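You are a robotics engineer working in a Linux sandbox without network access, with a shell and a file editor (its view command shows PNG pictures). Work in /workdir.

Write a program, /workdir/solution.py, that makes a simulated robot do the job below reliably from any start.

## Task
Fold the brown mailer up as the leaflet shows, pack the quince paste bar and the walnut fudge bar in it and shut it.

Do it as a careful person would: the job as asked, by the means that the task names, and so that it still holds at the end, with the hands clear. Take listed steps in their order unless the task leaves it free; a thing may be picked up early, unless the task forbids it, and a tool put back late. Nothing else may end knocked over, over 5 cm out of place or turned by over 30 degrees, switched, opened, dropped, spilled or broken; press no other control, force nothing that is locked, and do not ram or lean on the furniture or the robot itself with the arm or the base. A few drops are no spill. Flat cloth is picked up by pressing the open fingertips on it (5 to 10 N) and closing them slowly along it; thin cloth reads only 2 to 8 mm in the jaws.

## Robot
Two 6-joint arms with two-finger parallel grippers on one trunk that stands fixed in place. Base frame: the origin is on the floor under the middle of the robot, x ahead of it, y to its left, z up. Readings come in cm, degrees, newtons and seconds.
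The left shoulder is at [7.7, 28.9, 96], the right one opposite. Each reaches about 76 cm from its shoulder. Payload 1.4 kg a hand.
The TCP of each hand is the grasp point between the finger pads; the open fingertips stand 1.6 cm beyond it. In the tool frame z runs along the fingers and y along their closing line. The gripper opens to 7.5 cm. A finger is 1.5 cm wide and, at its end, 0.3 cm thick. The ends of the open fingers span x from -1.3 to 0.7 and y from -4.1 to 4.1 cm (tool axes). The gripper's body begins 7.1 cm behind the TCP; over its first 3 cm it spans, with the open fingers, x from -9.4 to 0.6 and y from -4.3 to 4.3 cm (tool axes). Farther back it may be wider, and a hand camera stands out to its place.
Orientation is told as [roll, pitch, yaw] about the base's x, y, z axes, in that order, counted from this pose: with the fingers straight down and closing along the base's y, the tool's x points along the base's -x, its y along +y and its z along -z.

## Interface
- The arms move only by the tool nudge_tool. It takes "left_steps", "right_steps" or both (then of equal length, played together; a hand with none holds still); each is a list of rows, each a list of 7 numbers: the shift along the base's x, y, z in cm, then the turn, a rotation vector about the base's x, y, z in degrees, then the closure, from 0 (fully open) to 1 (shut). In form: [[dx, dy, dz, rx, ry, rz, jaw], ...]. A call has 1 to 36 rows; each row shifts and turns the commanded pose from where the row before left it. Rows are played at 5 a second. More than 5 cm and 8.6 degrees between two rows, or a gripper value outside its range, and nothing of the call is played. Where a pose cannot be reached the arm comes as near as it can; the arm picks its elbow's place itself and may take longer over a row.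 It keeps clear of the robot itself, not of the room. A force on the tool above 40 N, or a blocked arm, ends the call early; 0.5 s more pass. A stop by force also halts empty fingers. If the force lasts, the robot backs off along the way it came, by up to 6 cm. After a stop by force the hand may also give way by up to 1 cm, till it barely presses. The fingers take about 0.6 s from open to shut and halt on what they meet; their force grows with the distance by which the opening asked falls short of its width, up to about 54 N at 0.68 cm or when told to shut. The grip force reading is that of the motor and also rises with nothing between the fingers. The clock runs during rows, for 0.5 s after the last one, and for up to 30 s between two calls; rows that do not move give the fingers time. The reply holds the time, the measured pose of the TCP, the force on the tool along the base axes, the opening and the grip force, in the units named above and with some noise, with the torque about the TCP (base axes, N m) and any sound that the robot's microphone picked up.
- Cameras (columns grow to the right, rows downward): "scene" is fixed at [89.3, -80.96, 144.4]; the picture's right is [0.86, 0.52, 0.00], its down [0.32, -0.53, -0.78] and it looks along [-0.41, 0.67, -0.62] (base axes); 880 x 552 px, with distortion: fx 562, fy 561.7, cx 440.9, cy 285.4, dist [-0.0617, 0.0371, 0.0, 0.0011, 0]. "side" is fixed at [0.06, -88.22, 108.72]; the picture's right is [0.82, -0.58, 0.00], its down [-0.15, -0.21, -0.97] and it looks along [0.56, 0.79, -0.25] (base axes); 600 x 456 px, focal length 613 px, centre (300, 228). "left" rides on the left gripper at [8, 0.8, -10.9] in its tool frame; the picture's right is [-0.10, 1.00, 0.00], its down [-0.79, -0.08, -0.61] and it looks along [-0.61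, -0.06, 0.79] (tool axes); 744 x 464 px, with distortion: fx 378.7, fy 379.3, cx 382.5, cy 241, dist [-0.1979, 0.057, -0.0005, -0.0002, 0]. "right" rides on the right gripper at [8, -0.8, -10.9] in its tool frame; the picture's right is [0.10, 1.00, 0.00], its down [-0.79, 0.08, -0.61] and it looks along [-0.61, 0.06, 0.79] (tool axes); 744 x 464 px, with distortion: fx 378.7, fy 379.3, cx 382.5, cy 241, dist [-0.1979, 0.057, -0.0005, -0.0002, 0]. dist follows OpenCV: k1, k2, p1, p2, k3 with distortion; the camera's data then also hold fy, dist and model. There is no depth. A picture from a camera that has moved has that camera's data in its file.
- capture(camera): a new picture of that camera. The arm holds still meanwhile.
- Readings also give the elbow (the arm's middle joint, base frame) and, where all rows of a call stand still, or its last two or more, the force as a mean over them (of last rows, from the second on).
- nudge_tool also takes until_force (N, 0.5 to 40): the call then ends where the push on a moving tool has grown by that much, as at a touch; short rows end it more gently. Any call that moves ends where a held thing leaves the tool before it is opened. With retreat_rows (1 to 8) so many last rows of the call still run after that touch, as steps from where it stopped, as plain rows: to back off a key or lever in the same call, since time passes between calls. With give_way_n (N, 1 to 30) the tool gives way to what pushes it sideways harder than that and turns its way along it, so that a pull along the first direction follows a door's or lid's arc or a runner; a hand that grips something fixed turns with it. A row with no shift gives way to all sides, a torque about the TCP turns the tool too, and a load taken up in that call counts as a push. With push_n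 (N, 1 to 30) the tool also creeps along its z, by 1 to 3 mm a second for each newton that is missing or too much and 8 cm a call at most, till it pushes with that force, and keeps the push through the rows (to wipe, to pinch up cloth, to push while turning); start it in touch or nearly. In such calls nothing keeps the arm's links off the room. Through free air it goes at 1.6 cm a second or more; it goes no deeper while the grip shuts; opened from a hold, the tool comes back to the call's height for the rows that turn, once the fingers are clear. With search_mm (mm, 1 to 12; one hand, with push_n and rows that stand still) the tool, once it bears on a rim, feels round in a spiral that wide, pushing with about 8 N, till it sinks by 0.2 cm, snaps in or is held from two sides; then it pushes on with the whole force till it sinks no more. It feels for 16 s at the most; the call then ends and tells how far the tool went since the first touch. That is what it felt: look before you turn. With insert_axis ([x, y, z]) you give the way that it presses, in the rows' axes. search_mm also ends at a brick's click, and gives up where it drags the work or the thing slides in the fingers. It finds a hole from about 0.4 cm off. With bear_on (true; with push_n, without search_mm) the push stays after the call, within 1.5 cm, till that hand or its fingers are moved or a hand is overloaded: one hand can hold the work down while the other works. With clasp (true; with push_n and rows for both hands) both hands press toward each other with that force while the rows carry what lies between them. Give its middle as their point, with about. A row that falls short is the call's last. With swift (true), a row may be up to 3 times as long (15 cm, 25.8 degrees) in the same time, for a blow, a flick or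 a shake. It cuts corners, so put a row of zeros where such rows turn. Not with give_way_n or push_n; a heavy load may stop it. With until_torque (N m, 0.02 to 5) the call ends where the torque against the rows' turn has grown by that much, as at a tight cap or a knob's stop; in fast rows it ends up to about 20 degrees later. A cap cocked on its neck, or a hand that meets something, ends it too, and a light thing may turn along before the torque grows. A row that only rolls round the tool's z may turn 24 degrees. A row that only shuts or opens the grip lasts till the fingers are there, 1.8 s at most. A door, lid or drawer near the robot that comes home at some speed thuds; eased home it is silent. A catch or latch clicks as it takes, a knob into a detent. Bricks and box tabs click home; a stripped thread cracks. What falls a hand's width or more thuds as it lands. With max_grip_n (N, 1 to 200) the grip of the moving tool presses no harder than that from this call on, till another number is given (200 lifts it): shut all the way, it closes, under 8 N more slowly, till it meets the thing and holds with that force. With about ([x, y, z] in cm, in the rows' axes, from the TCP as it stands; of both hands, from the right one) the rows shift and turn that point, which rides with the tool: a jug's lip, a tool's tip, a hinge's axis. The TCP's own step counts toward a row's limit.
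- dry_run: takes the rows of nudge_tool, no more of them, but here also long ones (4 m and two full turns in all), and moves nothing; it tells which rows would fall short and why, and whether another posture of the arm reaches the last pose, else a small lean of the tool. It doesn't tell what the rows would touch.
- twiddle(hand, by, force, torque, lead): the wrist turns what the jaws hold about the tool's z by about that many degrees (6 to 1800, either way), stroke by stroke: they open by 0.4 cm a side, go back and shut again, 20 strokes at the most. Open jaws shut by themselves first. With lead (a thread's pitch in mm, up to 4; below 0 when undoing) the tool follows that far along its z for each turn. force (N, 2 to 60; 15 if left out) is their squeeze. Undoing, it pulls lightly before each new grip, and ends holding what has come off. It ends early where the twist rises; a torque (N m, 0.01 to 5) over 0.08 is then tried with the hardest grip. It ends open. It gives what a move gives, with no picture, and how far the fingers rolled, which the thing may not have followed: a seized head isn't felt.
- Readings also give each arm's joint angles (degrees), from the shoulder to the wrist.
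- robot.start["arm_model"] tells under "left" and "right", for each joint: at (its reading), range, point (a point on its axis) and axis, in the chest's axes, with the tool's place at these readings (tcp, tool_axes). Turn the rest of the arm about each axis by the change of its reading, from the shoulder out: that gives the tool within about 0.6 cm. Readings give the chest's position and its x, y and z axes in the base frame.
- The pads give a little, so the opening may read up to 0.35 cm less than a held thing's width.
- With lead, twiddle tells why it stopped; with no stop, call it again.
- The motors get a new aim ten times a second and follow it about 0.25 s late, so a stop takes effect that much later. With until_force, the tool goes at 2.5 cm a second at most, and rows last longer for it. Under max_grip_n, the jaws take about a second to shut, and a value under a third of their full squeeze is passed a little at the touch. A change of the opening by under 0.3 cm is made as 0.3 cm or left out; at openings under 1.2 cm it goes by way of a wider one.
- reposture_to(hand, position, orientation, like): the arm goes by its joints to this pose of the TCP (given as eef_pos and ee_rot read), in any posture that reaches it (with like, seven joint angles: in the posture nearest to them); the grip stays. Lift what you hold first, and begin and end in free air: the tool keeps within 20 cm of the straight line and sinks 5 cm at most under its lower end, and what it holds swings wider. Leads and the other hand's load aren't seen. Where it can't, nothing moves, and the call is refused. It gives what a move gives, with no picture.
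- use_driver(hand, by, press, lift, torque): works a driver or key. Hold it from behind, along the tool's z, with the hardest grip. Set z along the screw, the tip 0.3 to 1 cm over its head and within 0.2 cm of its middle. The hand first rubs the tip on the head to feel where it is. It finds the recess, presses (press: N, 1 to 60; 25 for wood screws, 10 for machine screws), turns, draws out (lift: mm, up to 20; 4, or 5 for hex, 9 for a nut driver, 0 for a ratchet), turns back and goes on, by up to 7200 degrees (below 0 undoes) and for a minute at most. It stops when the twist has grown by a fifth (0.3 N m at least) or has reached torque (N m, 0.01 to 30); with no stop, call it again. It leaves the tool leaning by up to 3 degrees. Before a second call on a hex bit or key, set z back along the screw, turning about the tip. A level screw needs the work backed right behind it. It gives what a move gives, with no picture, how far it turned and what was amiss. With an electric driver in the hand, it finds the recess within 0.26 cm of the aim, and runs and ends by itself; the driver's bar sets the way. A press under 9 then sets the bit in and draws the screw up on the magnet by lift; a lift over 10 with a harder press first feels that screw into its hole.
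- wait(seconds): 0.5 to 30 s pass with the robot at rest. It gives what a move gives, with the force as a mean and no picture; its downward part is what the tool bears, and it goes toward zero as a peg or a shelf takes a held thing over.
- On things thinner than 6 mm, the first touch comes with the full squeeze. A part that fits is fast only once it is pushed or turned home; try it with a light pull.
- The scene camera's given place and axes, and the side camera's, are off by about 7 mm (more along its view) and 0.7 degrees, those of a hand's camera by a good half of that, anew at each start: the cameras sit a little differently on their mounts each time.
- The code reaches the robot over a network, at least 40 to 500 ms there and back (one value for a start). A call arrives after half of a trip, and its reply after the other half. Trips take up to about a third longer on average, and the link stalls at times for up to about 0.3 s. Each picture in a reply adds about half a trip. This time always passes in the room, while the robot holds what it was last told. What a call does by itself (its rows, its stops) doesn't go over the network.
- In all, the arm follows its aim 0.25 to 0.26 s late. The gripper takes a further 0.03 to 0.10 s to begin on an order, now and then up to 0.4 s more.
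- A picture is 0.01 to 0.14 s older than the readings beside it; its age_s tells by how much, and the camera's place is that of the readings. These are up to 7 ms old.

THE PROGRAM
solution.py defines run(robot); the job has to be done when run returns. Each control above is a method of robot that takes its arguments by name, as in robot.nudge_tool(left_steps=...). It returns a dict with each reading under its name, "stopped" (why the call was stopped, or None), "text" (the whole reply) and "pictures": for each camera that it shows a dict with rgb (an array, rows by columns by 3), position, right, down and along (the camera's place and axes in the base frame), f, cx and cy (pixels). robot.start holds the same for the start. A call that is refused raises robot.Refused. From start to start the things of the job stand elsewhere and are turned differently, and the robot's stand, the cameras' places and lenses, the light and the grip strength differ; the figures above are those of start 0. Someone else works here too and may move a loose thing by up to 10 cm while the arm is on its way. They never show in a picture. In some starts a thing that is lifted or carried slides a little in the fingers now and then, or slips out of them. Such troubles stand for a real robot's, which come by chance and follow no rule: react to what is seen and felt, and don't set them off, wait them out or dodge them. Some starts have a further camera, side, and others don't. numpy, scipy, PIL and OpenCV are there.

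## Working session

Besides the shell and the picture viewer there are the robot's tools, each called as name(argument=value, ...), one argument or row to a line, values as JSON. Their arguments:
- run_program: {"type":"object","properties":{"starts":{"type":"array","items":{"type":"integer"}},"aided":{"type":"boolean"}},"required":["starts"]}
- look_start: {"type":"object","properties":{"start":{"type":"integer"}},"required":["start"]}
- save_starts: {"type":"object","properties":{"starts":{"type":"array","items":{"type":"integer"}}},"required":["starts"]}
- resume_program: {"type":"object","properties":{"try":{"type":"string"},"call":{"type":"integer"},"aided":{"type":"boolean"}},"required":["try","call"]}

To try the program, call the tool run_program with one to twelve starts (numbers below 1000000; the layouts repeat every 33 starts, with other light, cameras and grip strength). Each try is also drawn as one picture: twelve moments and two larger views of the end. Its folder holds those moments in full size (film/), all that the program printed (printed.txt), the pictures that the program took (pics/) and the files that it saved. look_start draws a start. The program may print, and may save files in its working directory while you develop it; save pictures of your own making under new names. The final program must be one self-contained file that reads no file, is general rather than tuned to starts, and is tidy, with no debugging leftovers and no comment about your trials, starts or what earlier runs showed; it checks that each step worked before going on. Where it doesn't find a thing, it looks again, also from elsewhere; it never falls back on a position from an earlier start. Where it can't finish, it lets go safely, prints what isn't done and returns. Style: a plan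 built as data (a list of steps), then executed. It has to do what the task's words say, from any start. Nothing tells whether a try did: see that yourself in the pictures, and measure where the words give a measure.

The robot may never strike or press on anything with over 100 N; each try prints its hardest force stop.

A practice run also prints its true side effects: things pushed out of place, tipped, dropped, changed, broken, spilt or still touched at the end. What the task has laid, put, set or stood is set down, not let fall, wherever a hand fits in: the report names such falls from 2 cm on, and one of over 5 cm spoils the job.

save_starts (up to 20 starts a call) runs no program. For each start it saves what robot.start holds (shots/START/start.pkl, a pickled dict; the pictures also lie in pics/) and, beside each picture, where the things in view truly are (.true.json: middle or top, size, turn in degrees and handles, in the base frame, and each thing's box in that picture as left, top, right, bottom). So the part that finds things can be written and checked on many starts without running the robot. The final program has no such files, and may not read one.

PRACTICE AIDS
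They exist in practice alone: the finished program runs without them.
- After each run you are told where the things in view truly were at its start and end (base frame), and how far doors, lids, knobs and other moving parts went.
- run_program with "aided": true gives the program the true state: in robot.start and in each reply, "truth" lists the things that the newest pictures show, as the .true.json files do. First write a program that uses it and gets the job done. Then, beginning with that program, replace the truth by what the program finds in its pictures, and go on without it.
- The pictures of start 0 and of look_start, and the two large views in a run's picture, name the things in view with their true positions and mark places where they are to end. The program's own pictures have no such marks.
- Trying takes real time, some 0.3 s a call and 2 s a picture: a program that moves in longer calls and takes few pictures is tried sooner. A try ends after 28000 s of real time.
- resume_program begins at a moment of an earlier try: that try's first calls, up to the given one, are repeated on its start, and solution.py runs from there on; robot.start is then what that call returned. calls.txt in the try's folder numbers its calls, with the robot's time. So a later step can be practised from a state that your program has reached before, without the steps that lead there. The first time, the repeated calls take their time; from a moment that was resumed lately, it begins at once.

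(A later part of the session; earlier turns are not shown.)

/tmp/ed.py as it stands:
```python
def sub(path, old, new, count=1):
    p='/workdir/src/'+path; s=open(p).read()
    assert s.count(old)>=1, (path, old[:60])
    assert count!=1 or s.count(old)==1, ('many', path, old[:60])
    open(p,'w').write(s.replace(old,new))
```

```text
truly, at the end (base frame, cm): brown mailer middle [39.2, 0.5, 74.1], turned -79.0 degrees; quince paste bar middle [39.3, -0.1, 75.2], turned -82.0 degrees; brown mailer inside top [39.6, 0.6, 74.3], turned -79.0 degrees; walnut fudge bar middle [39.6, 2.4, 77.0], turned 101.0 degrees; brown mailer left wall top middle [37.5, 9.3, 80.2], turned to 91.3 degrees (shut 90.0, open 0.0); brown mailer right wall top middle [40.9, -8.4, 80.2], turned to 92.8 degrees (shut 90.0, open 0.0); brown mailer left front ear middle [34.4, 8.7, 77.1], turned to 89.5 degrees (shut 90.0, open 0.0); brown mailer left outer wall middle [37.5, 9.7, 77.2], turned to 89.6 degrees (shut 90.0, open 0.0); brown mailer left lid wing middle [37.7, 8.6, 77.8], turned to 89.0 degrees (shut 90.0, open 0.0); brown mailer left inner wall middle [37.6, 9.0, 77.2], turned to 88.1 degrees (shut 90.0, open 0.0); brown mailer right front ear middle [37.8, -9.0, 77.1], turned to 89.5 degrees (shut 90.0, open 0.0); brown mailer left back ear middle [40.6, 9.9, 77.0], turned to 89.5 degrees (shut 90.0, open 0.0); brown mailer right outer wall middle [41.0, -8.7, 77.2], turned to 89.6 degrees (shut 90.0, open 0.0); brown mailer right lid wing middle [40.8, -7.6, 77.8], turned to 89.0 degrees (shut 90.0, open 0.0); brown mailer right inner wall middle [40.9, -8.0, 77.2], turned to 86.5 degrees (shut 90.0, open 0.0); brown mailer right back ear middle [44.0, -7.8, 77.0], turned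 to 89.5 degrees (shut 90.0, open 0.0)
truly, parts that move: brown mailer tuck flap turns from 90 (shut) to 0 (open) degrees: -0 at the start, -0 to 124.1 on the way, 88.3 at the end; brown mailer left lid wing turns from 90 (shut) to 0 (open) degrees: 0 at the start, 0 to 150.8 on the way, 89 at the end; brown mailer lid turns from 90 (shut) to 0 (open) degrees: -0 at the start, -24.3 to 91.3 on the way, 91.3 at the end; brown mailer left back ear turns from 90 (shut) to 0 (open) degrees: 0 at the start, -41.6 to 148.2 on the way, 89.5 at the end; brown mailer back wall turns from 90 (shut) to 0 (open) degrees: -0 at the start, -0 to 152.1 on the way, 91.1 at the end; brown mailer right lid wing turns from 90 (shut) to 0 (open) degrees: 0 at the start, -2.8 to 150.4 on the way, 89 at the end; brown mailer right back ear turns from 90 (shut) to 0 (open) degrees: 0 at the start, -41.6 to 151 on the way, 89.5 at the end; brown mailer left outer wall turns from 90 (shut) to 0 (open) degrees: -0 at the start, -0.2 to 90.4 on the way, 89.6 at the end
The mailer is folded, packed and shut.
END 18.2 call 534 t1094 cpu41 pics 118 M(39.2,0.5,74.1 y-79 t0) err(0.4 -0.1 0.0) Rtop=89/93
tries 7.2 18.2

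start 115: the program ran to its end; ended at 1109 s after 510 calls; force stops 0; side effects: none; picture: runs/082_start115/film.png
truly, at the start (base frame, cm): brown mailer middle [36.1, 1.1, 74.1], turned -87.0 degrees; quince paste bar middle [44.4, 39.8, 74.9], turned -162.0 degrees; brown mailer inside top [36.5, 1.2, 74.3], turned -87.0 degrees; walnut fudge bar middle [49.6, -37.0, 74.8], turned 20.0 degrees; brown mailer left front ear middle [26.9, 12.1, 74.1], turned to -0.0 degrees (shut 90.0, open 0.0); brown mailer left outer wall middle [35.4, 13.5, 74.1], turned to -0.0 degrees (shut 90.0, open 0.0); brown mailer left wall top middle [35.2, 16.9, 74.1], turned to 0.0 degrees (shut 90.0, open 0.0); brown mailer left inner wall middle [35.0, 20.2, 74.1], turned to 0.0 degrees (shut 90.0, open 0.0); brown mailer right front ear middle [28.2, -10.9, 74.1], turned to -0.0 degrees (shut 90.0, open 0.0); brown mailer right wall top middle [37.1, -14.6, 74.1], turned to 0.0 degrees (shut 90.0, open 0.0); brown mailer right outer wall middle [36.8, -11.2, 74.1], turned to -0.0 degrees (shut 90.0, open 0.0); brown mailer right inner wall middle [37.3, -17.9, 74.1], turned to 0.0 degrees (shut 90.0, open 0.0); brown mailer front wall middle [27.4, 0.6, 74.1], turned to 0.0 degrees (shut 90.0, open 0.0); brown mailer left back ear middle [44.0, 13.1, 74.1], turned to 0.0 degrees (shut 90.0, open 0.0); brown mailer right back ear middle [45.3, -9.8, 74.1], turned to 0.0 degrees (shut 90.0, open 0.0); brown mailer back wall middle [44.8, 1.7, 74.1], turned to -0.0 degrees (shut 90.0, open 0.0)
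truly, at the end (base frame, cm): brown mailer middle [39.1, 0.3, 74.1], turned -83.0 degrees; quince paste bar middle [39.5, 0.2, 75.2], turned 95.0 degrees; brown mailer inside top [39.5, 0.3, 74.3], turned -83.0 degrees; walnut fudge bar middle [38.7, 0.1, 77.0], turned 96.0 degrees; brown mailer left wall top middle [38.0, 9.2, 80.2], turned to 92.9 degrees (shut 90.0, open 0.0); brown mailer right wall top middle [40.1, -8.7, 80.2], turned to 92.8 degrees (shut 90.0, open 0.0); brown mailer left front ear middle [34.8, 8.9, 77.1], turned to 89.5 degrees (shut 90.0, open 0.0); brown mailer left outer wall middle [38.0, 9.6, 77.2], turned to 89.6 degrees (shut 90.0, open 0.0); brown mailer left lid wing middle [38.2, 8.5, 77.8], turned to 89.0 degrees (shut 90.0, open 0.0); brown mailer right front ear middle [37.0, -9.0, 77.1], turned to 89.5 degrees (shut 90.0, open 0.0); brown mailer left inner wall middle [38.0, 8.9, 77.2], turned to 86.4 degrees (shut 90.0, open 0.0); brown mailer right outer wall middle [40.2, -9.0, 77.2], turned to 89.6 degrees (shut 90.0, open 0.0); brown mailer left back ear middle [41.1, 9.6, 77.0], turned to 89.5 degrees (shut 90.0, open 0.0); brown mailer right lid wing middle [40.1, -7.9, 77.8], turned to 89.0 degrees (shut 90.0, open 0.0); brown mailer right inner wall middle [40.1, -8.3, 77.2], turned to 86.5 degrees (shut 90.0, open 0.0); brown mailer right back ear middle [43.2, -8.3, 77.0], turned to 89.5 degrees (shut 90.0, open 0.0)
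truly, parts that move: brown mailer left front ear turns from 90 (shut) to 0 (open) degrees: -0 at the start, -13.1 to 157.6 on the way, 89.5 at the end; brown mailer left outer wall turns from 90 (shut) to 0 (open) degrees: -0 at the start, -0.1 to 90.4 on the way, 89.6 at the end; brown mailer left wall top turns from 90 (shut) to 0 (open) degrees: 0 at the start, -1.2 to 99.3 on the way, 92.9 at the end; brown mailer left inner wall turns from 90 (shut) to 0 (open) degrees: 0 at the start, -0.1 to 105.2 on the way, 86.4 at the end; brown mailer right front ear turns from 90 (shut) to 0 (open) degrees: -0 at the start, -13.1 to 156.6 on the way, 89.5 at the end; brown mailer right wall top turns from 90 (shut) to 0 (open) degrees: 0 at the start, -1.5 to 98.7 on the way, 92.8 at the end; brown mailer right outer wall turns from 90 (shut) to 0 (open) degrees: -0 at the start, -0 to 90.4 on the way, 89.6 at the end; brown mailer right inner wall turns from 90 (shut) to 0 (open) degrees: 0 at the start, 0 to 110.1 on the way, 86.5 at the end
The mailer is folded, packed and shut.
END 18.1 call 510 t1107 cpu38 pics 114 M(39.1,0.3,74.1 y-83 t0) err(0.5 -0.1 -0.1) Ltop=90/93 Lin=90/86 Rtop=89/93
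tries 7.2
```

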